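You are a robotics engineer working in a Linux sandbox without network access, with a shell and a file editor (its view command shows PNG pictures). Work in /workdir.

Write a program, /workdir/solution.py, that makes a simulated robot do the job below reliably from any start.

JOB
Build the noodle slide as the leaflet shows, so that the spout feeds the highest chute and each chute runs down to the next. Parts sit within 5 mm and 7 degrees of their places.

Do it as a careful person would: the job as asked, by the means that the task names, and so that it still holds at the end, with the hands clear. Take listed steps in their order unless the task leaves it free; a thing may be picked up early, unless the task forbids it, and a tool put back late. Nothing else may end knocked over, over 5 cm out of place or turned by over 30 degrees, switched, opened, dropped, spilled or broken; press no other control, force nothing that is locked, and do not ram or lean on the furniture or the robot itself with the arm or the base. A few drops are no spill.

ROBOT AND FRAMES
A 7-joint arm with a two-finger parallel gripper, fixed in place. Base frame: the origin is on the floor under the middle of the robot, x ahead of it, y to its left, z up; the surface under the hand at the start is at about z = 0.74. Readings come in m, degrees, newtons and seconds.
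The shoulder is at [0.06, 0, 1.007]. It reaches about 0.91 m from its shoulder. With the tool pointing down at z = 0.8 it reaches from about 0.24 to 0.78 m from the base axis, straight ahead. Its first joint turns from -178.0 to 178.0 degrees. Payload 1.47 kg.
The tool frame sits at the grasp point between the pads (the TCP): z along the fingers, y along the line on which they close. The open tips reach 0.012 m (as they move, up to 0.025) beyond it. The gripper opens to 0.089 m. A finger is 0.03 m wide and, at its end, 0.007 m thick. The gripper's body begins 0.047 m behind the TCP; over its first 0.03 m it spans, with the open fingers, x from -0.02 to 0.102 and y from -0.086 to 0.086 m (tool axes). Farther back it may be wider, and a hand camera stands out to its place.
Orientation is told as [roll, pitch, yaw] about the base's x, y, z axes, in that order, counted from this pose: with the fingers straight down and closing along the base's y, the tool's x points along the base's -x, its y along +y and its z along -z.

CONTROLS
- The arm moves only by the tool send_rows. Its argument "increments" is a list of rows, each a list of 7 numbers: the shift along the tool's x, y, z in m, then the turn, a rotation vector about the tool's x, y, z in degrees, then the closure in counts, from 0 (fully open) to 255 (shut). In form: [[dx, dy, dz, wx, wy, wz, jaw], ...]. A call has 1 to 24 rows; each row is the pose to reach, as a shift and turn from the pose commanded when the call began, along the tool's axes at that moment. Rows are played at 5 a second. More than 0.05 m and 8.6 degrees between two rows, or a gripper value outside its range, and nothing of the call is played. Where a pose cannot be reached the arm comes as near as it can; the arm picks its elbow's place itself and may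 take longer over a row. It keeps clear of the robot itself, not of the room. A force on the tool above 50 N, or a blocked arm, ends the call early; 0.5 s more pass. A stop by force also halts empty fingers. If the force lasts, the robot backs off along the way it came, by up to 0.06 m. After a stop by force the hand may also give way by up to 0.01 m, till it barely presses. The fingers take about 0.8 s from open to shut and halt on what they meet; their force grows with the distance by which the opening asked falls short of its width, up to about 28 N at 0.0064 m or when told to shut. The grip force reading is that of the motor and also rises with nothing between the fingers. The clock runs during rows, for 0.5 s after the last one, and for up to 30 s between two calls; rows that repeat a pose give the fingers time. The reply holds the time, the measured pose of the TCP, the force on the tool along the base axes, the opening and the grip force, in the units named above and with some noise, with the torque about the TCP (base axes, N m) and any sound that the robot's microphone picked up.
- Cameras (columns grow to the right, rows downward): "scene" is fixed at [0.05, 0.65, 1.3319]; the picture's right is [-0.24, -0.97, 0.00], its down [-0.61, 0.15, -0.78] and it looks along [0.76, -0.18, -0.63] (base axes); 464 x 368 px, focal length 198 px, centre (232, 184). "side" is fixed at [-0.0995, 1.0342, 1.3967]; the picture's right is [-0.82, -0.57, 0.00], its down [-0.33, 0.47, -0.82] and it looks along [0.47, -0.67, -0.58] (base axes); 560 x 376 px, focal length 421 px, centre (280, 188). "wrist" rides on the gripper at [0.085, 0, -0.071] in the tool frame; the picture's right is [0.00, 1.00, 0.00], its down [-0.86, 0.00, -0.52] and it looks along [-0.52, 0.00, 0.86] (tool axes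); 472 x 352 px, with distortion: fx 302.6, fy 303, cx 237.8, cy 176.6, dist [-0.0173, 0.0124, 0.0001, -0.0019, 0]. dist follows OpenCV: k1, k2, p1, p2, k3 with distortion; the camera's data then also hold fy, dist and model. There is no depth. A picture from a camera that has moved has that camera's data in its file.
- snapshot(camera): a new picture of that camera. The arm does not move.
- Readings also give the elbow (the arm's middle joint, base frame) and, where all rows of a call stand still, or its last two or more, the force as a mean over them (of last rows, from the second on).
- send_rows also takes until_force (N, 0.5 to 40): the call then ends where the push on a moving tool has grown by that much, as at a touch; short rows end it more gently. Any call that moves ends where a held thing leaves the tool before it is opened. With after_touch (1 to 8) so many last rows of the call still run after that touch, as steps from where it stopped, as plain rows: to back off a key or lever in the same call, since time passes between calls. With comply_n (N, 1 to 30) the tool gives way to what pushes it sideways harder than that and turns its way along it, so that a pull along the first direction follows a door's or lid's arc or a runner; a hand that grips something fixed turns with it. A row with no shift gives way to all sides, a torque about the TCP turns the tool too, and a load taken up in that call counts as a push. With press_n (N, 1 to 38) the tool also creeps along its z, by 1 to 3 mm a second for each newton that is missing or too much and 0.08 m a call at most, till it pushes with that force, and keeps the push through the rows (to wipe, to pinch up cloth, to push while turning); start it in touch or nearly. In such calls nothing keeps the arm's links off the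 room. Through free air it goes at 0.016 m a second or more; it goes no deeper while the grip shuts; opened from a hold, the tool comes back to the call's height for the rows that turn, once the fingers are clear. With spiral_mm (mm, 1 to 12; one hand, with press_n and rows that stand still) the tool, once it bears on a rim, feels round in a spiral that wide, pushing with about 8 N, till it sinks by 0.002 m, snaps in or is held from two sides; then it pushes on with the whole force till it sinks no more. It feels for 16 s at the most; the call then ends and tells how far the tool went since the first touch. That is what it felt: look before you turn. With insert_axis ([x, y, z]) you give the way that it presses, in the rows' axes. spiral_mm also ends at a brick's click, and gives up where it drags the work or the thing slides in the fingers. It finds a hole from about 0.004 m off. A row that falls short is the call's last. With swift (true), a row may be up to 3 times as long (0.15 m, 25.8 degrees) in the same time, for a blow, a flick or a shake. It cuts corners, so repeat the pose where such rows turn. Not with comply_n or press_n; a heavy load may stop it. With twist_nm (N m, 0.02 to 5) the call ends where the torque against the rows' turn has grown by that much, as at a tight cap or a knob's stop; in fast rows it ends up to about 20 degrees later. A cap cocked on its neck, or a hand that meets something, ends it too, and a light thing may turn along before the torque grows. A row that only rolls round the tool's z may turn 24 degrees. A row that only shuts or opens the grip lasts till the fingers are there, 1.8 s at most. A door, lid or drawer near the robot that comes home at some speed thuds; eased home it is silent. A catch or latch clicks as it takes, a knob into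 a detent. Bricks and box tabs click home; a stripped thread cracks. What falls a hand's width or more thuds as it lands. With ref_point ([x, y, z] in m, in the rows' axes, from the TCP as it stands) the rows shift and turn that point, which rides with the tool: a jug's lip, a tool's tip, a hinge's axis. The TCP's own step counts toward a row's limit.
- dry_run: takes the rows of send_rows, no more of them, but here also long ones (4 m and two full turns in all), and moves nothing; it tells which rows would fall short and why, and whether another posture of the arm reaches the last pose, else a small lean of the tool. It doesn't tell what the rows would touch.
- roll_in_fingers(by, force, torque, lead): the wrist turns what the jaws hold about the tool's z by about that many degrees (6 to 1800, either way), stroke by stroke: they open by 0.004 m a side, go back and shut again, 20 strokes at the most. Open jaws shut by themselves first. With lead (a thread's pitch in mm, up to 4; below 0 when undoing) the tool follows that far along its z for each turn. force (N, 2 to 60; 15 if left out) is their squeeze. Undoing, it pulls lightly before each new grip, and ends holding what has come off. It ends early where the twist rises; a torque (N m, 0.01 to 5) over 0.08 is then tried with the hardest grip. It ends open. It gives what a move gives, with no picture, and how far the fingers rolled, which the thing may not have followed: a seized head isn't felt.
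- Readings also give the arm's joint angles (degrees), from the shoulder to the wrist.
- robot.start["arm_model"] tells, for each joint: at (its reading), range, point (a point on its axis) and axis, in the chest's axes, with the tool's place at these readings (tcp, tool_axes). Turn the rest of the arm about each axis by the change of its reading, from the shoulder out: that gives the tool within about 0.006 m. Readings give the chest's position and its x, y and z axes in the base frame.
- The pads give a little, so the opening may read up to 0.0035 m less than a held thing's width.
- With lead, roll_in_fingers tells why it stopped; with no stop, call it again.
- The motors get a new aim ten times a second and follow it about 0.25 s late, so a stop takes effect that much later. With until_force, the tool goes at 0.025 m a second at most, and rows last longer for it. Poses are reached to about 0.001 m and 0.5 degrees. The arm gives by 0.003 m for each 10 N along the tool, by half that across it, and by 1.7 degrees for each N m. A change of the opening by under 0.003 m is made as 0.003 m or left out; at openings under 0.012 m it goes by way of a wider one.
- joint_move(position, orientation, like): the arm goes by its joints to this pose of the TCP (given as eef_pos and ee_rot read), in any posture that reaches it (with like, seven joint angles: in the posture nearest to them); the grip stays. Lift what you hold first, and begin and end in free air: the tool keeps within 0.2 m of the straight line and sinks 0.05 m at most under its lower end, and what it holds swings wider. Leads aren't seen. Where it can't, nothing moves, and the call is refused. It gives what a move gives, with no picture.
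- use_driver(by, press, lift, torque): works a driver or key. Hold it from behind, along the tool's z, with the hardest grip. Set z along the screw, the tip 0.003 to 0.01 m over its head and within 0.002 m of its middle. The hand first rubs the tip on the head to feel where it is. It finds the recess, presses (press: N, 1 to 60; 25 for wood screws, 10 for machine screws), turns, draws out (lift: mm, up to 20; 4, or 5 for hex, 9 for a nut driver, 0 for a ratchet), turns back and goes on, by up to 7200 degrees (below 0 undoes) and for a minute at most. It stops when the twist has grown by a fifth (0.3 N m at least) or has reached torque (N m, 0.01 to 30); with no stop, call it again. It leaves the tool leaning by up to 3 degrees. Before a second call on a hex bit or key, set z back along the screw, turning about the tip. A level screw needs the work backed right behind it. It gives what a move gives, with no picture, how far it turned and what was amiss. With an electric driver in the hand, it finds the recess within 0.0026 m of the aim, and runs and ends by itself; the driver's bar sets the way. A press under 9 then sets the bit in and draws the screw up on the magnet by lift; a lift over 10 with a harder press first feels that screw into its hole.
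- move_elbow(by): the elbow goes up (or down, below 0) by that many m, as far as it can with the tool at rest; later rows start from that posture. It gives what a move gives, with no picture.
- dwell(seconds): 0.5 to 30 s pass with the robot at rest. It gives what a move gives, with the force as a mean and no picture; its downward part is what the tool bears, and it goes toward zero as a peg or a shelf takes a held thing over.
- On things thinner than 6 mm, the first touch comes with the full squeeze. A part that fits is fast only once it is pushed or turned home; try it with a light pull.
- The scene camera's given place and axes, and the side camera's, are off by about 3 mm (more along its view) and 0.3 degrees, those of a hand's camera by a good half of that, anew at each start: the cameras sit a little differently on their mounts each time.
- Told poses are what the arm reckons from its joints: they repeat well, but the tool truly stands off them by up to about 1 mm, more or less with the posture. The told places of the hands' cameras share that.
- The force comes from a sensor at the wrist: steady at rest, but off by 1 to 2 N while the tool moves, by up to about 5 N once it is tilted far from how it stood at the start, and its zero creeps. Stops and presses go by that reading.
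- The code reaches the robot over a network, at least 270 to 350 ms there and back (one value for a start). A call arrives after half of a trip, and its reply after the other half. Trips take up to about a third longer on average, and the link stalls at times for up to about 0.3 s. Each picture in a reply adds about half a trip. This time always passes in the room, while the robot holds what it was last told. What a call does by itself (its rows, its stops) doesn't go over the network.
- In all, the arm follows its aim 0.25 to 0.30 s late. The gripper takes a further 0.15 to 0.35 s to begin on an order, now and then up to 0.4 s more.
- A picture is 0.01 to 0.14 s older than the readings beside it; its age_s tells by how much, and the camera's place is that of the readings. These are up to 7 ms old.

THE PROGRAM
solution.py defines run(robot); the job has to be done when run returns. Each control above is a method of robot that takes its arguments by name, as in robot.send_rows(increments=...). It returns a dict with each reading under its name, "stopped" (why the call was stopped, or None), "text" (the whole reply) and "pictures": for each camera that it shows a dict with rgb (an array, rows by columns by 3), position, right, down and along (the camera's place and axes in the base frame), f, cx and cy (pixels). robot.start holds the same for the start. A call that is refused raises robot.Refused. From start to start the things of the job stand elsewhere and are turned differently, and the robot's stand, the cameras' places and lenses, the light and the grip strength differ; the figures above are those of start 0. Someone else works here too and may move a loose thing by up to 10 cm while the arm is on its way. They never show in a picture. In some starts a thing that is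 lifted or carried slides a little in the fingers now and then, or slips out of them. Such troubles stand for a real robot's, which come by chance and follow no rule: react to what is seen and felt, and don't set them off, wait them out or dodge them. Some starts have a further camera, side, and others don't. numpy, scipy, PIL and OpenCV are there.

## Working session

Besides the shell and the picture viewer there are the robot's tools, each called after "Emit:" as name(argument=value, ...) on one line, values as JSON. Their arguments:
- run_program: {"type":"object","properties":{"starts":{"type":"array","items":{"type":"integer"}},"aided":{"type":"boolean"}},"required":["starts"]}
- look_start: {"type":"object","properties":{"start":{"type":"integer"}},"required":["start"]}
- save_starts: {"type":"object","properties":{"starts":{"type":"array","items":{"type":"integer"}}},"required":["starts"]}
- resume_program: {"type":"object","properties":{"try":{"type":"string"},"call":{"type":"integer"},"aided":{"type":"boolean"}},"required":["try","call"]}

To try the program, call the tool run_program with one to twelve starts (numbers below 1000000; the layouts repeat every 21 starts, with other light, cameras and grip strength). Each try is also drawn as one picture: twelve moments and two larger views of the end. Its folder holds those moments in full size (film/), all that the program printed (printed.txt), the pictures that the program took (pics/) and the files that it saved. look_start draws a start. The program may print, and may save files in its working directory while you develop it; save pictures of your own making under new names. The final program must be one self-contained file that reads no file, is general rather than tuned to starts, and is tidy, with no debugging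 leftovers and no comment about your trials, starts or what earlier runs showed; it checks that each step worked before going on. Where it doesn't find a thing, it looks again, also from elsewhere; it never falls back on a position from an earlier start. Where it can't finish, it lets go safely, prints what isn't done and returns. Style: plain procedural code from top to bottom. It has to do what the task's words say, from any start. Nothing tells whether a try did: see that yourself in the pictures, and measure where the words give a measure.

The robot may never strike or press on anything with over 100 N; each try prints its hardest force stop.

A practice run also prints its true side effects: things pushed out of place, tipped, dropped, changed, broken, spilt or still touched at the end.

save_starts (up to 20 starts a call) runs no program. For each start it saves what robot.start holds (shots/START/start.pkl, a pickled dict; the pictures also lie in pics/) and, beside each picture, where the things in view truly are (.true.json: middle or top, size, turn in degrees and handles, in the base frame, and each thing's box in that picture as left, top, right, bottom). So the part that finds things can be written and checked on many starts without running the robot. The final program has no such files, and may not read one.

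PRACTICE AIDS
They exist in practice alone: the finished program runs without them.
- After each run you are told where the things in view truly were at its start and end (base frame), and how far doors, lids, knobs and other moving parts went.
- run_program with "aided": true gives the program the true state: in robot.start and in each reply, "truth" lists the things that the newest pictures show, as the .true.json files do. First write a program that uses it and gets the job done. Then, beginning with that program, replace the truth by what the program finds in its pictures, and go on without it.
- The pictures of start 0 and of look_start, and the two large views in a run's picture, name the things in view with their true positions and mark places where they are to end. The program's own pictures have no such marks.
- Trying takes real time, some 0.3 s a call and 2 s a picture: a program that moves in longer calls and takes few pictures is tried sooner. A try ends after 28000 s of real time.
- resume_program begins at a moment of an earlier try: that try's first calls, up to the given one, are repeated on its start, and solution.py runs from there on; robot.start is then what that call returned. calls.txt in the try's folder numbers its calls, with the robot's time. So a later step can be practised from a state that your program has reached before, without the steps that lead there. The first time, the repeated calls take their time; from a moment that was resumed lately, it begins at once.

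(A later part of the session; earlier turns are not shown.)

```bash
cd /workdir && cat src/d_see.py src/e_find.py
```

```text
# ---------------------------------------------------------------- pictures and fitting shapes to them

def camera_frame(picture):
    T = np.eye(4)
    u, _, v = np.linalg.svd(np.c_[picture['right'], picture['down'], picture['along']])
    T[:3, :3], T[:3, 3] = u @ v, picture['position']
    return T


def make_view(picture, width):
    K = np.array([[picture['f'], 0, picture['cx']], [0, picture.get('fy', picture['f']), picture['cy']], [0, 0, 1]])
    size = picture['rgb'].shape[1::-1]
    maps = cv2.initUndistortRectifyMap(K, np.array(picture.get('dist', [0] * 5), float), None, K, size, cv2.CV_32FC1)
    rgb = cv2.remap(np.ascontiguousarray(picture['rgb']), *maps, cv2.INTER_CUBIC, borderMode=cv2.BORDER_REPLICATE)
    view = SimpleNamespace(told=camera_frame(picture), K=K, size=size, rgb=rgb, width=width,
                           image=cv2.GaussianBlur(rgb.astype(np.float32), (0, 0), 0.7))
    view.fingers = np.zeros(size[::-1], np.uint8)
    for low, high in hand_boxes(width)[:8]:
        corners = np.array(np.meshgrid(*zip(low - 0.0005, high + 0.0005))).reshape(3, -1).T
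        outline = pixels(view, apply(inverse(S.mount @ S.trim), corners))
        cv2.fillConvexPoly(view.fingers, cv2.convexHull(outline.round().astype(np.int32)), 1)
    view.fingers = cv2.dilate(view.fingers, np.ones((5, 5), np.uint8)) > 0
    return view


def to_camera(view):
    return inverse(view.told @ S.trim)


def pixels(view, points):
    return points[..., :2] / np.maximum(points[..., 2:], 0.01) * np.diag(view.K)[:2] + view.K[:2, 2]


def in_picture(view, spots, border=4):
    """Which picture points are inside the frame and not behind a finger."""
    inside = ((spots > border) & (spots < np.array(view.size) - 1 - border)).all(-1)
    at = np.where(inside[..., None], spots, 0).round().astype(int)
    return inside & ~view.fingers[at[..., 1], at[..., 0]]


def covered(points, triangles):
    """Which points (camera frame) lie behind one of the triangles."""
    triangles = triangles[np.linalg.det(triangles) < -1e-12]
    if not len(triangles) or not len(points):
        return np.zeros(len(points), bool)
    shares = inverse(triangles.transpose(0, 2, 1)).astype(np.float32) @ points.T.astype(np.float32)
    return ((shares.min(1) >= 0) & (shares.sum(1) > 1 + 0.0006 / np.linalg.norm(points, axis=1))).any(0)


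def visible_edges(kind, T, view, others=()):
    """Numbers of the shape's edge points that show in the view; others are (kind, frame) that may hide them."""
    model, camera = S.shapes[kind], to_camera(view)
    M = camera @ T
    facing = ((inverse(M)[:3, 3] - model.edge)[:, None] * model.normals).sum(2) > 0
    shown = np.flatnonzero((facing[:, 0] != facing[:, 1]) | (model.crease & facing.all(1)))
    points = apply(M, model.edge[shown])
    keep = in_picture(view, pixels(view, points)) & (points[:, 2] > 0.02)
    for other, at in [] if others is None else [(kind, T), *others]:
        if not keep.any():
            break
        outline = pixels(view, apply(camera @ at, S.shapes[other].skin[::10]))
        spots = pixels(view, points)
        near = keep & ((spots > outline.min(0) - 15) & (spots < outline.max(0) + 15)).all(1)
        if near.any():
            keep[near] = ~covered(points[near], apply(camera @ at, S.shapes[other].triangles))
    return shown[keep]


def edge_peaks(kind, T, view, shown, reach):
    """Looks across each edge point: its place, the normal, and for each step along that an edge's offset and weight."""
    model, M = S.shapes[kind], to_camera(view) @ T
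    spots = pixels(view, apply(M, model.edge[shown]))
    along = unit(1e4 * (pixels(view, apply(M, model.edge[shown] + 1e-4 * model.along[shown])) - spots))
    across, steps = along[:, ::-1] * [1, -1], np.arange(-reach - 0.75, reach + 0.76, 0.25)
    strip = np.zeros((len(shown), len(steps), 3))
    for k in (-1.5, 0, 1.5) if len(shown) else ():
        at = ((spots + k * along)[:, None] + steps[:, None] * across[:, None]).astype(np.float32)
        strip += cv2.remap(view.image, at, None, cv2.INTER_CUBIC, borderMode=cv2.BORDER_REPLICATE) / 3
    slope = np.linalg.norm(strip[:, 4:] - strip[:, :-4], axis=2)
    a, b, c = slope[:, :-2], slope[:, 1:-1], slope[:, 2:]
    offsets = steps[3:-3] + 0.25 * np.clip(0.5 * (a - c) / np.minimum(a - 2 * b + c, -1e-6), -1, 1)
    return spots, across, offsets, ((b >= a) & (b > c)) * (0.7 * b ** 2 / (b ** 2 + 36) + 0.3 * b / (b + 25))


def edge_matches(kind, T, view, shown, reach):
    """For each edge point the nearest clear edge in the picture: its place, the normal and a weight."""
    spots, across, offsets, weights = edge_peaks(kind, T, view, shown, reach)
    best = np.arange(len(shown)), (weights * np.exp(-0.5 * (offsets / (1.5 * reach)) ** 2)).argmax(1)
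    return spots + offsets[best][:, None] * across, across, weights[best]


def nudge(x):
    T = np.eye(4)
    T[:3, :3], T[:3, 3] = Rotation.from_rotvec(x[3:]).as_matrix(), x[:3]
    return T


def slopes(misses, x):
    miss = misses(x)
    return miss, np.array([(misses(x + 1e-5 * e) - miss) / 1e-5 for e in np.eye(len(x))]).T


def robust_step(misses, weights, x, spread, scale):
    """One robust least-squares step on x, which is drawn toward zero by its spread."""
    miss, J = slopes(misses, x)
    J, step = J * spread, np.zeros(len(x))
    for _ in range(6):
        w = weights / (1 + ((miss + J @ step) / scale) ** 2)
        step = -np.linalg.solve(J.T @ (J * w[:, None]) + 4 * np.eye(len(x)), J.T @ (w * miss) + 4 * x / spread)
    return x + step * spread


def best_step(misses, peaks, x, spread):
    """Tries a shrinking swarm of steps on x; returns the one that lays most edge points on peaks."""
    rng = np.random.default_rng(0)
    rows = rng.permutation(len(peaks))[:300]
    J, peaks = slopes(misses, x)[1][rows].astype(np.float32), np.pad(peaks[rows], [(0, 0), (12, 12)])
    shape = np.linalg.cholesky(inverse(J.T @ J / max(1, len(rows)) / (peaks.shape[1] / 14) ** 2 + np.diag(spread ** -2.0)))
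    swarm, offsets = np.zeros((1, 6)), np.arange(-12, 13) / 4
    for size, blur in ((1, 1.6), (0.4, 1.1), (0.2, 0.8), (0.1, 0.7), (0.05, 0.7)):
        swarm = np.vstack([swarm, swarm[rng.integers(len(swarm), size=600)] + size * rng.normal(size=(600, 6)) @ shape.T])
        merit = ndimage.grey_dilation(np.log(peaks + 1e-3), structure=-0.5 * (offsets[None] / blur) ** 2)
        at = np.clip(4 * swarm.astype(np.float32) @ J.T + peaks.shape[1] / 2, 0, peaks.shape[1] - 1).astype(int)
        score = np.exp(merit)[np.arange(len(rows)), at].sum(1) - 0.004 * len(rows) * (((x + swarm) / spread) ** 2).sum(1)
        swarm = swarm[np.argsort(-score)[:20]]
    return x + swarm[0]


def fit(kind, T, views, spread, others=(), axes=None, reaches=None):
    """Moves the shape onto the pictures' edges. spread: how freely it shifts (m) and turns (rad) in the frame axes."""
    axes = frame(*T[:3, 3]) if axes is None else axes
    local, x, spread = inverse(axes) @ T, np.zeros(6), np.array(spread) + 1e-7
    edge, cameras = S.shapes[kind].edge, [to_camera(view) for view in views]
    wide = int(np.clip(3.2 / np.linalg.norm(views[0].told[:3, 3] - apply(T, edge).mean(0)), 6, 18))
    for reach in reaches or (wide, max(4, wide // 3), 2, 1.5):
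        shown = [visible_edges(kind, T, view, others) for view in views]
        found = [(edge_peaks if reach > 3 else edge_matches)(kind, T, view, k, reach) for view, k in zip(views, shown)]

        def misses(x):
            at = axes @ nudge(x) @ local
            return np.concatenate([((pixels(view, apply(camera @ at, edge[k])) - spots) * across).sum(1)
                                   for view, camera, k, (spots, across, *_) in zip(views, cameras, shown, found)])

        weights = np.concatenate([each[-1] for each in found])
        if len(weights):
            x = best_step(misses, weights, x, spread) if reach > 3 else robust_step(misses, weights, x, spread, 0.35 * reach)
        T = axes @ nudge(x) @ local
    return T


def edge_score(kind, T, views, others=(), detail=False, blur=0.8, least=1):
    """The share of the shape's visible edges that the pictures confirm, and how many points that rests on."""
    marks = []
    for view in views:
        shown = visible_edges(kind, T, view, others)
        shown = shown[S.shapes[kind].detail[shown]] if detail else shown
        _, _, offsets, weights = edge_peaks(kind, T, view, shown, round(2.5 * blur))
        marks += list((weights * np.exp(-0.5 * (offsets / blur) ** 2)).max(1))
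    return sum(marks) / max(least, len(marks)), len(marks)


def flattened(view, image, plane, size, cell, border):
    """The picture laid onto a plane, as a grid of this size and cell that is centred on the plane's origin."""
    grid = np.array([[cell, 0, -cell * (size[0] - 1) / 2], [0, cell, -cell * (size[1] - 1) / 2], [0, 0, 0], [0, 0, 1]])
    return cv2.warpPerspective(image, view.K @ (to_camera(view) @ plane)[:3] @ grid, size,
                               flags=cv2.INTER_LINEAR | cv2.WARP_INVERSE_MAP, borderMode=border)


def spot_basin(view):
    """The frame at which the empty basin's pattern fits this view best, and how well."""
    x, y = np.meshgrid(np.arange(-37, 38) * 4.0, np.arange(-28, 29) * 4.0)
    pattern = np.where((abs(x) > 139) | (abs(y) > 103), 0.6, 0.0)
    pattern[abs(np.hypot(x - RING[0], y - RING[1]) - 29) < 3] = 1
    pattern[abs(np.maximum(abs(x - PUMP_FRAME[0]), abs(y - PUMP_FRAME[1])) - 24.5) < 3] = 1
    for px, py in PEGS.values():
        pattern[np.hypot(x - px, y - py) < 19] = 1
    pattern = cv2.GaussianBlur(pattern.astype(np.float32), (0, 0), 1.2)
    bright = cv2.GaussianBlur(view.image[..., 0], (0, 0), 2)
    eye, along = view.told[:3, 3], view.told[:3, 2]
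    middle = eye + along * (TABLE + 0.018 - eye[2]) / along[2]
    best = (-1, None)
    for yaw in range(0, 360, 4):
        plane = frame(*middle, yaw=yaw)
        match = cv2.matchTemplate(flattened(view, bright, plane, (235, 217), 0.004, cv2.BORDER_REPLICATE), pattern, cv2.TM_CCOEFF_NORMED)
        _, score, _, (i, j) = cv2.minMaxLoc(match)
        if score > best[0]:
            best = (score, plane @ frame((i - 80) * 0.004, (j - 80) * 0.004, -0.018))
    return best


# ---------------------------------------------------------------- finding things by colour

HUES = [(GREEN, -0.3, -1.1), (GREEN, -0.18, -0.7), (GREEN, -0.05, -0.9), (PALE, 0, -0.22), (PALE, 0, -0.42),
        (BLUE, -0.3, 0.18), (BLUE, -0.7, 0.35), (WHITE, 0.01, -0.04), (WHITE, 0.06, -0.12), (DARK, -0.15, -0.1),
        (WOOD, 0.11, -0.27), (WOOD, 0.17, -0.45), (WOOD, 0.2, -0.75)]


def chroma(rgb):
    logs = np.log(np.maximum(rgb, 1))
    return logs[..., ::2] - logs[..., 1:2]


def calibrate(basin, views):
    """Finds the camera's true seat on the hand and its colour cast from views of the empty basin; returns the basin's frame."""
    spread = np.array([0.01, 0.01, 0.0003, 1e-7, 1e-7, 0.05] + [0.004] * 3 + [0.008] * 3)
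    x, edge, T = np.zeros(12), S.shapes['basin'].edge, basin
    x[6:] = *S.trim[:3, 3], *Rotation.from_matrix(S.trim[:3, :3]).as_rotvec()
    for reach in (4, 3, 2, 1.5, 1.5):
        shown = [visible_edges('basin', T, view, [('basin wall', T)]) for view in views]
        found = [edge_matches('basin', T, view, k, reach) for view, k in zip(views, shown)]

        def misses(x):
            return np.concatenate([((pixels(view, apply(inverse(view.told @ nudge(x[6:])) @ basin @ nudge(x[:6]), edge[k])) - spots) * across).sum(1)
                                   for view, k, (spots, across, _) in zip(views, shown, found)])

        x = robust_step(misses, np.concatenate([w for _, _, w in found]), x, spread, 0.35 * reach)
        T, S.trim = basin @ nudge(x[:6]), nudge(x[6:])
    discs = np.vstack([circle(14, PEG_FOOT) + (*place, 0) for place in PEGS.values()]) / 1000
    samples = []
    for view in views:
        spots = pixels(view, apply(to_camera(view) @ T, discs))
        at = spots[in_picture(view, spots)].round().astype(int)
        samples += list(chroma(view.image[at[:, 1], at[:, 0]]))
    S.cast = np.array([1, 0.7]) * (np.median(samples, 0) - (0, -0.3))
    return T


def colour_labels(view):
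    """The colour class of each pixel."""
    hues = np.array(HUES)
    distance = (((chroma(view.image) - S.cast)[..., None, :] - hues[:, 1:]) ** 2 * (1, 0.25)).sum(-1)
    labels = hues[distance.argmin(-1), 0].astype(np.uint8)
    light = view.image.max(2)
    around = cv2.medianBlur(light.astype(np.uint8), 61)
    labels[np.isin(labels, (WHITE, PALE)) & (light < np.minimum(0.5 * around + 20, 120))] = DARK
    warm = labels == WOOD
    gy, gx = np.gradient(np.log(light + 15)) * cv2.erode(warm.astype(np.uint8), np.ones((3, 3), np.uint8))
    xx, xy, yy = (cv2.GaussianBlur(product, (0, 0), 3) for product in (gx * gx, gx * gy, gy * gy))
    labels[warm & ((xx + yy) / 2 - np.hypot((xx - yy) / 2, xy) > 0.026 ** 2)] = WICKER
    return labels


CELL, GRID, TABLE_FRONT = 0.004, (281, 201), -0.25
RESTS = {'short post': [(90, 0)], 'medium post': [(90, 0)], 'tall post': [(90, 0)], 'riser': [(92, 0)], 'pump': [(90, 0)],
         'strainer': [(89, 0), (180, 0)], 'spout': [(180, 0), (15, 90), (15, -90)], 'chute': [(173, 0), (0, 80), (0, -80)]}


def colour_shares(views):
    """For each colour and each cell over the table round the basin, the share of the views that show that colour there."""
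    shares = np.zeros((43, GRID[1], GRID[0], 6), np.float32)
    for view in views:
        marks = (colour_labels(view)[..., None] == np.arange(6)).astype(np.float32)
        marks[..., 5] = 1
        marks[view.fingers] = 0
        for k, layer in enumerate(shares):
            layer += flattened(view, marks, S.area @ frame(z=k * CELL), GRID, CELL, cv2.BORDER_CONSTANT)
    return np.ascontiguousarray(np.moveaxis(shares[..., :5] / np.maximum(shares[..., 5:] + 0.3, 2.3), 3, 0))


def resting(kind, pitch, roll):
    """The frame of a part that rests on the origin, turned over by these angles."""
    T = frame(pitch=pitch, roll=roll)
    points = apply(T, S.shapes[kind].skin)
    return shifted(T, -np.r_[points.mean(0)[:2], points[:, 2].min()]) if pitch or roll else T


def probes(kind, rest):
    """Points on a resting part that show from above and points just beside it, with their colours and weights."""
    model, rng = S.shapes[kind], np.random.default_rng(0)
    skin, beside = apply(rest, model.skin), apply(rest, model.skin + 0.009 * model.outward)
    free = (cKDTree(skin).query(beside)[0] > 0.008) & (beside[:, 2] > 0)
    points, shown = np.vstack([skin, beside]), 0
    for yaw in (0, 90, 180, 270):
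        camera = inverse(frame(yaw=yaw, pitch=25) @ frame(z=0.5, pitch=180))
        shown = shown + ~covered(apply(camera, points), apply(camera @ rest, model.triangles))
    picks = []
    for odds in (shown[:len(skin)], shown[len(skin):] * free):
        picks.append(rng.choice(len(skin), 150, p=odds / odds.sum()))
    return np.vstack([skin[picks[0]], beside[picks[1]]]), model.paint[np.r_[picks[0], picks[1]]], np.repeat([1 / 150, -1 / 150], 150)


def guesses(kind, shares, rests):
    """Likely frames of a part by the colour shares, with their scores, the best first."""
    pad = 25
    padded, found = np.pad(shares, [(0, 0), (0, 3), (pad, pad), (pad, pad)]), []
    for pitch, roll in rests:
        rest = resting(kind, pitch, roll)
        points, colours, weights = probes(kind, rest)
        round_part = kind not in ('chute', 'spout', 'pump') and pitch % 180 == 0
        yaws = [0] if round_part else range(0, 90 if (kind, pitch) == ('pump', 0) else 360, 10)
        scores = np.zeros((len(yaws), GRID[1], GRID[0]), np.float32)
        for score, yaw in zip(scores, yaws):
            cells = (apply(frame(yaw=yaw), points) / CELL).round().astype(int) + (pad, pad, 0)
            for (i, j, k), colour, weight in zip(cells, colours, weights):
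                cv2.scaleAdd(padded[colour, k, j:j + GRID[1], i:i + GRID[0]], weight, score, score)
        peaks = (scores == ndimage.maximum_filter(scores, (9, 13, 13), mode='wrap')) & (scores > 0.05)
        found += [(scores[n, j, i], S.area @ frame((i - GRID[0] // 2) * CELL, (j - GRID[1] // 2) * CELL, 0, yaws[n]) @ rest)
                  for n, j, i in np.argwhere(peaks)]
    return sorted(found, key=lambda guess: -guess[0])


ON_TABLE = [0.006, 0.006, 0.0025, 0, 0, 0.15]
SNUG = [0.0015, 0.0015, 0.001, 0.012, 0.012, 0.04]
PROPPED = [0.006, 0.006, 0.0025, 0.02, 0.02, 0.15]
LOOSE = [0.006, 0.006, 0.005, 0.08, 0.08, 0.12]
FINE, SURE = (5, 2, 1.5), 0.42


def confidence(kind, T, views, others, by_detail=False):
    """How well the pictures confirm a thing's edges; by_detail gives its telling detail half of the say."""
    whole, detail = edge_score(kind, T, views, others)[0], edge_score(kind, T, views, others, True)
    return (whole + detail[0]) / 2 if (by_detail or kind == 'chute') and detail[1] > 8 else whole


def look_alikes(kind, T, views, others):
    """Frames that a fit could take for T: turned about the part's axis or, for a chute, shifted along its trough."""
    if kind in PEGS or kind == 'riser':
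        return [T @ frame(yaw=yaw) for yaw in (-30, -15, 15, 30, 45)]
    scans = {'spout': [T @ frame(yaw=yaw) for yaw in range(0, 360, 6)],
             'chute': [T @ frame(x, 0, -0.123 * x) for x in np.arange(-0.06, 0.06, 0.002) if abs(x) > 0.005]}
    return heapq.nlargest(1, scans.get(kind, []), lambda at: edge_score(kind, at, views[:2], others, True, 2)[0])


def settle(kind, T, views, others, spread):
    """Fits a guessed part to the views, and its look-alikes too; returns the best frame and its confidence."""
    views = showing(kind, T, views)[:5]
    if not views:
        return T, 0
    found = [fit(kind, T, views, spread, others)]
    found += [fit(kind, at, views, spread, others, reaches=FINE) for at in look_alikes(kind, found[0], views, others)]
    if kind == 'chute':
        found.append(fit(kind, fit(kind, T @ frame(yaw=180), views, spread, others), views, spread, others))
    scores = [confidence(kind, at, views, others, True) + 0.01 * (at is found[0]) for at in found]
    T = fit(kind, found[np.argmax(scores)], views, spread, others, reaches=FINE)
    return T, confidence(kind, T, views, others)


def skin_of(things):
    return np.vstack([np.zeros((0, 3))] + [apply(T, S.shapes[kind].skin) for kind, T in things])


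def overlaps(kind, T, things):
    """Whether a part in this frame would take the place of one of the things."""
    near = [thing for thing in things if np.linalg.norm(thing[1][:3, 3] - T[:3, 3]) < 0.25]
    return bool(near) and (cKDTree(skin_of(near)).query(apply(T, S.shapes[kind].skin[::5]))[0] < 0.008).mean() > 0.3


def locate(kinds, views, known, toppled, seeds):
    """Finds parts of these kinds in the views, apart from the known ones; seeds are (kind, frame) worth a try."""
    shares, options = colour_shares(views), []
    for kind in dict.fromkeys(kinds):
        fresh = (guess for guess in guesses(kind, shares, [(0, 0)] + RESTS[kind] * toppled) if not overlaps(kind, guess[1], known))
        starts = [(0.3, T) for other, T in seeds if other == kind] + list(islice(fresh, 4 * kinds.count(kind) + 6 * toppled))
        for colour, T in starts:
            T, edges = settle(kind, T, views, known, LOOSE if toppled else ON_TABLE)
            edges -= 0.08 * sum(other == kind and np.linalg.norm((at - T)[:3, 3]) < 0.02 for other, at in S.mirages)
            if edges > SURE and colour > 0.12 and apply(T, S.shapes[kind].skin)[:, 2].min() > TABLE - 0.006:
                options.append((edges + 0.5 * colour, kind, T))
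    found, wanted = [], list(kinds)
    for score, kind, T in sorted(options, key=lambda option: -option[0]):
        if kind in wanted and not overlaps(kind, T, known + found):
            found.append((kind, T))
            wanted.remove(kind)
    return found


def map_clutter(views, things):
    """Points that wrap whatever else stands on the table: the space through which no view sees bare wood."""
    size, cell, heights = (121, 91), 0.01, np.arange(0.01, 0.28, 0.01)
    clear = np.zeros((len(heights), size[1], size[0]), bool)
    for view in views:
        labels = colour_labels(view)
        bare = np.isin(labels, (WOOD, WICKER)) | ((labels == PALE) & (view.image[..., 0] > 240))
        bare = cv2.morphologyEx(bare.astype(np.uint8), cv2.MORPH_OPEN, np.ones((5, 5), np.uint8))
        _, patches, stats, _ = cv2.connectedComponentsWithStats(bare)
        bare[stats[patches, cv2.CC_STAT_AREA] < 600] = 0
        for kind, T in things:
            corners = apply(to_camera(view) @ T, S.shapes[kind].skin[::3])
            if corners[:, 2].min() > 0.03:
                outline = cv2.convexHull(pixels(view, corners).round().astype(np.int32))
                cv2.polylines(cv2.fillConvexPoly(bare, outline, 1), [outline], True, 1, 9)
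        bare = cv2.erode(bare * ~view.fingers, np.ones((3, 3), np.uint8)).astype(np.float32)
        clear |= np.array([flattened(view, bare, S.area @ frame(z=z), size, cell, cv2.BORDER_CONSTANT) > 0.9 for z in heights])
    y, x = np.mgrid[:size[1], :size[0]]
    ground = apply(S.area, np.stack([x - size[0] // 2, y - size[1] // 2, 0 * x], -1) * cell)
    over_table = (y > size[1] // 2 + TABLE_FRONT / cell) & (np.linalg.norm(ground[..., :2], axis=-1) > 0.24)
    taken = ndimage.binary_dilation(~clear[0] & over_table, np.ones((1, 3)))
    depth = (y - np.maximum.accumulate(np.where(taken, 0, y), 0)) * cell
    tops = (~clear * heights[:, None, None] * (heights[:, None, None] <= np.maximum(0.085, 1.45 * depth + 0.01))).max(0)
    solid = heights[:, None, None] <= ndimage.maximum_filter(tops * taken, 3) * taken
    k, j, i = np.nonzero(solid & ~ndimage.binary_erosion(np.pad(solid, [(1, 0), (0, 0), (0, 0)], 'edge'))[1:])
    return ground[j, i] + heights[k, None] * [0, 0, 1]
```

```bash
cd /workdir && cat src/f_plan.py src/g_look.py
```

```text
# ---------------------------------------------------------------- planning grips

APPROACH, LIFT, HOVER, RETREAT, RELEASE = 0.07, 0.018, 0.024, 0.05, 0.007
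GRIP_DEPTHS = {'pump': (24, (16, 10, 4, -2)), 'strainer': (33, (15, 9, 3)), 'spout': (17, (10, 5, 0))}


def grip_ways(kind):
    """(frame at the middle of the grip, how far the fingertips pass it in mm, cost, whether it may seat the part)."""
    pitches, square = (0, -10, 10, -20, 20, -30, 30, -40, 40, -50, 50, -65, 65), (0, 90, 180, 270)
    if kind == 'chute':
        rim = frame(z=0.042, pitch=7)
        ways = [(rim @ frame(x / 1000, roll=roll) @ frame(yaw=yaw, pitch=pitch), depth + 20 * abs(np.sin(np.radians(roll))),
                 abs(x) / 40 + (pitch / 25) ** 2 + min(abs(roll), 50) / 10 + (14 - depth) / 6, abs(roll) <= 15)
                for x in (0, -20, 20, -40, 40, -58, 58) for yaw in (0, 180) for pitch in pitches
                for roll in (0, -15, 15, -30, 30, -45, 45, -90, 90, 180) for depth in (14, 6)]
        return ways + [(rim @ frame(-0.0727, yaw=yaw, pitch=pitch), -2, 6, False) for yaw in (90, 270) for pitch in pitches[7:11]]
    height, depths = GRIP_DEPTHS.get(kind) or (SHOULDERS[kind] - 15, (16, 8, 1, -3))
    yaws = square if kind == 'pump' else np.arange(11.25, 360, 22.5)
    ways = [(frame(z=height / 1000, yaw=yaw, pitch=pitch), depth, (pitch / 25) ** 2 + (depths[0] - depth) / 6, True)
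            for yaw in yaws if kind != 'spout' or abs(np.cos(np.radians(yaw))) > 0.8 for pitch in pitches for depth in depths]
    if kind in ('pump', 'riser'):
        ways += [(frame(z=(SHOULDERS[kind] + 7) / 1000, yaw=yaw, pitch=pitch), depth, (pitch / 25) ** 2 + (26 - depth) / 5, True)
                 for yaw in square for pitch in pitches[:9] for depth in (5, 2.5, 0, -2)]
    return ways


def grips(kind):
    """The ways in which the fingers get a fair hold of a part, each with the tool's frame in the part's and the width."""
    model, found = S.shapes[kind], []
    for middle, depth, cost, seats in grip_ways(kind):
        x, y, z = apply(inverse(middle @ DOWN), np.vstack([model.skin, model.edge[model.crease]])).T
        tip = depth / 1000
        inner, outer = (y[(abs(x) < 0.015) & (z < tip + more) & (z > tip - 0.047)] for more in (-0.004, 0.001))
        if len(inner) > 8 and np.ptp(outer) < np.ptp(inner) + 0.0015:
            at = middle @ DOWN @ frame(0, (outer.max() + outer.min()) / 2, tip - tip_depth(np.ptp(outer)))
            if box_gap(at, hand_boxes(np.ptp(outer) + 0.004)[4:], model.skin) > 0.003:
                found.append(SimpleNamespace(at=at, width=np.ptp(outer), cost=cost, seats=seats))
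    return found


def opening(grip):
    return grip.width + (0.022 if grip.seats else 0.012)


def things(without=None):
    """(kind, frame) of the basin and of the parts whose places are known."""
    basin = [] if S.basin is None else [('basin', S.basin), ('basin wall', S.basin)]
    return basin + [(part.kind, part.T) for part in S.parts if part is not without and part is not S.held and part.T is not None]


def world(without=None):
    return cKDTree(np.vstack([S.clutter, skin_of(things(without))]))


def reach(tools, lift, back):
    """Postures for tool frames, for them lifted and for them drawn back, and the cost of each set."""
    q, cost = np.zeros((3, len(tools), 7)), np.full(len(tools), np.inf)
    fine = (tools[:, 2, 2] < -0.3) & (tools[:, 2, 3] > TABLE)
    q[0, fine], cost[fine] = postures(tools[fine])
    for k, goals in ((1, shifted(tools, [0, 0, lift])), (2, tools @ frame(z=-back))):
        fine = np.isfinite(cost)
        q[k, fine], ok = solve(goals[fine], q[0, fine], 12)
        cost[fine] += np.where(ok, 0, np.inf)
    return q, cost


def crowding(q, width, cloud, least=0.003):
    """The cost of how near the hand comes to things in these three postures and between them."""
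    gap = 0.04
    for found in clearances(np.array([q[0], q[1], q[2], (q[0] + q[2]) / 2]), width, cloud):
        gap = min(gap, found)
        if gap < least:
            return np.inf
    return 6 * max(0, 1 - gap / 0.018) ** 2


def transfers(part, T, goals, seating):
    """Plans to take a part from frame T to one of the goals in one grip, the best first."""
    cloud = world(part)
    options = [grip for grip in S.grips[part.kind] if (grip.seats or not seating) and lowest(T @ grip.at, hand_boxes(opening(grip))) > TABLE]
    if not options:
        return
    at = np.array([grip.at for grip in options])
    q_pick, cost = reach(T @ at, LIFT, APPROACH)
    pairs = [(i, goal) for i in np.flatnonzero(np.isfinite(cost)) for goal in goals]
    q_put, total = reach(np.array([goal @ at[i] for i, goal in pairs]).reshape(-1, 4, 4), HOVER, RETREAT)
    total += [cost[i] + options[i].cost + abs(q_pick[0, i, 6] - q[6]) / 200 for (i, _), q in zip(pairs, q_put[0])]
    queue, at_pick = sorted((total[k], False, k) for k in np.flatnonzero(np.isfinite(total))), {}
    while queue:
        price, checked, k = heapq.heappop(queue)
        i, goal = pairs[k]
        if checked:
            yield SimpleNamespace(grip=options[i], goal=goal, q_pick=q_pick[:, i], price=price, seating=seating)
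            continue
        if i not in at_pick:
            at_pick[i] = crowding(q_pick[:, i], opening(options[i]), cloud)
        if at_pick[i] < np.inf and (at_put := crowding(q_put[:, k], options[i].width + RELEASE, cloud)) < np.inf:
            heapq.heappush(queue, (price + at_pick[i] + at_put, True, k))


def free_spots(part, near):
    """Roomy places on the table within easy reach, the best first, as frames."""
    x, y = np.mgrid[-0.4:0.41:0.02, TABLE_FRONT + 0.05:0.2:0.02]
    spots = apply(S.area, np.c_[x.ravel(), y.ravel(), np.zeros(x.size)])
    room = cKDTree(world(part).data[:, :2]).query(spots[:, :2])[0]
    room = np.minimum(room, y.ravel() - TABLE_FRONT + 0.02)
    cost = (25 * np.maximum(0, 0.11 - room) + 8 * np.maximum(0, abs(np.linalg.norm(spots[:, :2] - S.shoulder[:2], axis=1) - 0.5) - 0.08)
            + 2 * np.linalg.norm(spots[:, :2] - near[:2], axis=1) + np.where(room > 0.04, 0, np.inf))
    while np.isfinite(cost.min()):
        spot = spots[cost.argmin()]
        cost[np.linalg.norm(spots - spot, axis=1) < 0.09] = np.inf
        yield frame(*spot[:2], TABLE)


def rests_at(part, spot, rests):
    """Frames in which a part can rest at this spot, clear of other things."""
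    cloud, skin = world(part), S.shapes[part.kind].skin[::4]
    frames = [spot @ frame(yaw=yaw) @ resting(part.kind, *rest) for rest in rests for yaw in range(0, 360, 30)]
    return [T for T in frames if cloud.query(apply(T, skin), distance_upper_bound=0.03)[0].min() > 0.018]


def plan_move(part, step):
    """A grip that seats the part at once, or else one that brings it to a better place or posture on the table."""
    places = S.basin @ step.places
    plan = next(transfers(part, part.T, places, True), None)
    if plan:
        return plan
    for spot in islice(free_spots(part, part.T[:3, 3]), 4):
        tried = []
        for plan in islice(transfers(part, part.T, rests_at(part, spot, [(0, 0)]), False), 60):
            if not any(plan.goal is goal for goal in tried):
                tried.append(plan.goal)
                if next(transfers(part, plan.goal, places, True), None):
                    return plan
    for spot in islice(free_spots(part, part.T[:3, 3]), 4):
        plan = next(transfers(part, part.T, rests_at(part, spot, [rest for rest in RESTS[part.kind] if rest[0] < 135]), False), None)
        if plan:
            return plan
    raise Trouble(f'no way to take the {part.kind}')


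def steps():
    """The leaflet's steps: name, kind of part, its place in the basin's frame, and the turns that fit as well."""
    square, posts = (0, 90, 180, 270), list(PEGS)
    plan = [('strainer', 'strainer', (*RING, BASIN_FLOOR), range(0, 360, 90)), ('pump', 'pump', (*PUMP_FRAME, BASIN_FLOOR), square)]
    plan += [(post, post, (*PEGS[post], PEG_FOOT), square) for post in posts]
    plan += [('chute on the ' + post, 'chute', (*PEGS[post], PEG_FOOT + SHOULDERS[post]), [yaw]) for post, yaw in zip(posts, (180, -90, 0))]
    plan += [('riser', 'riser', (*PUMP_FRAME, BASIN_FLOOR + SHOULDERS['pump']), square),
             ('spout', 'spout', (*PUMP_FRAME, BASIN_FLOOR + SHOULDERS['pump'] + SHOULDERS['riser']), [0])]
    return [SimpleNamespace(name=name, kind=kind, places=np.array([frame(*np.divide(place, 1000), yaw) for yaw in yaws]))
            for name, kind, place, yaws in plan]
# ---------------------------------------------------------------- looking round

EYE = np.array([[0, 0, 1, 0], [1, 0, 0, 0], [0, 1, 0, 0], [0, 0, 0, 1.0]])
SURVEY = [(0, -0.1), (-0.3, -0.12), (-0.3, 0.12), (0, 0.1), (0.3, 0.12), (0.3, -0.12)]


def snap():
    return make_view(S.robot.snapshot(camera='wrist')['pictures']['wrist'], S.reading['grip_width'])


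def look_at(target, distance, views):
    """Adds a view of the target to the views, from another side than those that show it already."""
    cameras = np.array([frame(*target, yaw, pitch) @ frame(-distance * share) @ EYE
                        for yaw in range(0, 360, 20) for pitch in (54, 66, 78, 90, 102, 114) for share in (0.9, 1.1)])
    tools = cameras @ inverse(S.mount)
    q, cost = postures(tools)
    cost += abs(q - joints()).sum(1) / 500 + 1.5 * (1 + cameras[:, 2, 2]) + np.maximum(0, -25 - q[:, 1]) / 5
    for view in views:
        if in_picture(view, pixels(view, apply(to_camera(view), target)), 30):
            apart = np.linalg.norm(cameras[:, :3, 2] - unit(target - view.told[:3, 3]), axis=1)
            cost += 3 * np.exp(-(apart / 0.35) ** 2) + 0.7 * np.exp(-(angle_between(cameras, view.told) / 60) ** 2)
    cloud = world()
    order = np.argsort(cost)[:np.isfinite(cost).sum()]
    roomy = (k for k, gap in zip(order, clearances(q[order], FULL_OPEN, cloud)) if gap > 0.025)
    if len(order) and any(travel(tools[k], q[k], cloud) for k in islice(roomy, 5)):
        set_jaw(FULL_OPEN)
        views.append(snap())


def showing(kind, T, views):
    """The views that show most of a thing, the nearest first."""
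    points = apply(T, S.shapes[kind].skin[::20])
    views = [view for view in views if in_picture(view, pixels(view, apply(to_camera(view), points))).mean() > 0.5]
    return sorted(views, key=lambda view: np.linalg.norm(view.told[:3, 3] - T[:3, 3]))


def fit_basin(T, views):
    """The basin's frame near T, if the views confirm it."""
    views = showing('basin', T, views)[:4] or views[-1:]
    others = [('basin wall', T)] + [(part.kind, T @ part.place) for part in S.parts if part.place is not None]
    others += [(S.held.kind, tool() @ S.held.in_hand)] if S.held else []
    found = fit('basin', T, views, [0.004, 0.004, 0.001, 0, 0, 0.02], others)
    score, count = edge_score('basin', found, views, others)
    log('basin score %.2f %d' % (score, count), ((found - T)[:3, 3] * 1e3).round(1), round(yaw_of(found) - yaw_of(T), 1))
    if count < 60:
        return S.basin
    return frame(*found[:2, 3], T[2, 3], yaw_of(found)) if score > 0.38 else None


def set_basin(T):
    S.basin = T
    for part in S.parts:
        if part.place is not None:
            part.T = T @ part.place


def find_basin(targets):
    """Looks at one target after the other till the basin shows."""
    views = []
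    for target in targets:
        count = len(views)
        look_at(target, 0.5, views)
        if len(views) > count:
            score, T = spot_basin(views[-1])
            T = fit_basin(T, views[-1:]) if score > 0.35 else None
            if T is not None:
                return set_basin(T)
    raise Trouble('the basin is not in sight')


def upright(T):
    """Whether a part with this frame stands on the table."""
    return abs(T[2, 3] - TABLE) < 0.005 and tilt_of(T) < 4


def free_places(kind):
    """The steps' places (basin frame) that are open to a part of this kind."""
    taken = [part.place[:3, 3] for part in S.parts if part.place is not None]
    return [step.places for step in S.steps if step.kind == kind and not any(np.allclose(step.places[0, :3, 3], at) for at in taken)]


def note(part, T, score, views):
    """Notes a part that was fitted at T as seated, if the views agree with that as well, or else as loose or lost."""
    part.T, part.place = None, None
    for places in free_places(part.kind):
        seats = S.basin @ places
        k = angle_between(seats, T).argmin()
        near = showing(part.kind, seats[k], views)[:5]
        if near and np.linalg.norm((seats[k] - T)[:3, 3]) < 0.016:
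            snug = confidence(part.kind, fit(part.kind, seats[k], near, SNUG, things(), reaches=FINE), near, things())
            log('snug %.2f' % snug)
            if snug > max(SURE - 0.04, score - 0.08):
                part.T, part.place = seats[k], places[k]
    if part.T is None and score > SURE:
        part.T = frame(*T[:2, 3], TABLE, yaw_of(T)) if upright(T) else T
    log('note', part.kind, '%.2f' % score, 'lost' if part.T is None else 'loose' if part.place is None else 'seated', part=part, T=T)


def refit(part, views, spread=None):
    """Fits a part anew where it is taken to be."""
    spread = spread or (ON_TABLE if upright(part.T) else LOOSE)
    note(part, *settle(part.kind, part.T, views, things(part), spread), views)


def carries(part):
    """Whether another part is seated on this one."""
    return part.place is not None and any(other.place is not None and np.allclose(other.place[:2, 3], part.place[:2, 3])
                                          and other.place[2, 3] > part.place[2, 3] for other in S.parts)


def check_parts(views):
    """Fits the known parts anew where the views show them, and forgets those that are no longer there."""
    for part in sorted((part for part in S.parts if part.T is not None), key=lambda part: -part.T[2, 3]):
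        if not carries(part) and len(showing(part.kind, part.T, views)) > 1:
            refit(part, views)


def search_parts(views, toppled):
    """Looks in the views for the parts whose places are unknown; returns whether all are known now."""
    lost = [part for part in S.parts if part.T is None]
    kinds = [part.kind for part in lost]
    if lost:
        seeds = [(kind, S.basin @ places[0] @ frame(z=z)) for kind in set(kinds) for places in free_places(kind) for z in (0, 0.012) if toppled]
        for kind, T in locate(kinds, views, things()[2:], toppled, seeds):
            part = next(part for part in lost if part.kind == kind and part.T is None)
            note(part, T, confidence(kind, T, showing(kind, T, views)[:5], things()), views)
    return all(part.T is not None for part in S.parts)


def survey(views, rounds):
    """Adds views of the whole work area."""
    for x, y in (SURVEY + SURVEY[::-1])[:6 * rounds]:
        look_at(apply(S.area, np.array([x, y, 0.03])), 0.5, views)


def first_look():
    """Finds the basin, the camera's true seat, the parts and whatever else stands about."""
    S.floor = TABLE + 0.28
    find_basin([np.r_[S.shoulder[:2] + radius * np.array([np.cos(turn), np.sin(turn)]), TABLE]
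                for radius in (0.56, 0.7, 0.4) for turn in np.radians([40, 5, -35, -70, 75])])
    S.area, views = frame(*S.basin[:2, 3], TABLE, yaw_of(S.basin)), []
    survey(views, 2)
    T = fit_basin(S.basin, views)
    if T is None:
        raise Trouble('the basin has moved')
    set_basin(calibrate(T, views))
    if not search_parts(views, False):
        survey(views, 1)
        search_parts(views, False) or search_parts(views, True)
    S.clutter = map_clutter(views, things()[1:])
    S.floor = TABLE + 0.05
    for _ in range(4):
        look_at(S.basin[:3, 3], 0.27, views)
    set_basin(calibrate(S.basin, views + views[-4:]))
    S.floor = TABLE
    log('survey', views=views)


def rise():
    """Takes the empty hand up, over the height of anything loose."""
    hand = tool()
    if hand[2, 3] < TABLE + 0.26:
        line(hand @ frame(z=-0.03))
        q = raised(joints(), [TABLE + 0.27])[0]
        if q is not None and path_clear([joints(), q], S.reading['grip_width'], world(), None, 0.008):
            joint_move(forward(q)[0][0], q)


def take_stock(near):
    """Looks again, first round the place of a trouble and then everywhere, till all things are accounted for."""
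    rise()
    S.floor, views = TABLE + 0.17, []
    try:
        for target in [near] * 3 + [S.basin[:3, 3]] * 2:
            look_at(np.r_[target[:2], TABLE + 0.05], 0.42, views)
        T = fit_basin(S.basin, views)
        if T is None:
            find_basin([S.basin[:3, 3]] * 4)
        else:
            set_basin(T)
        for attempt in range(3):
            check_parts(views)
            if search_parts(views, True):
                break
            survey(views, 1)
    finally:
        S.floor = TABLE
        log('stock', views=views)
```

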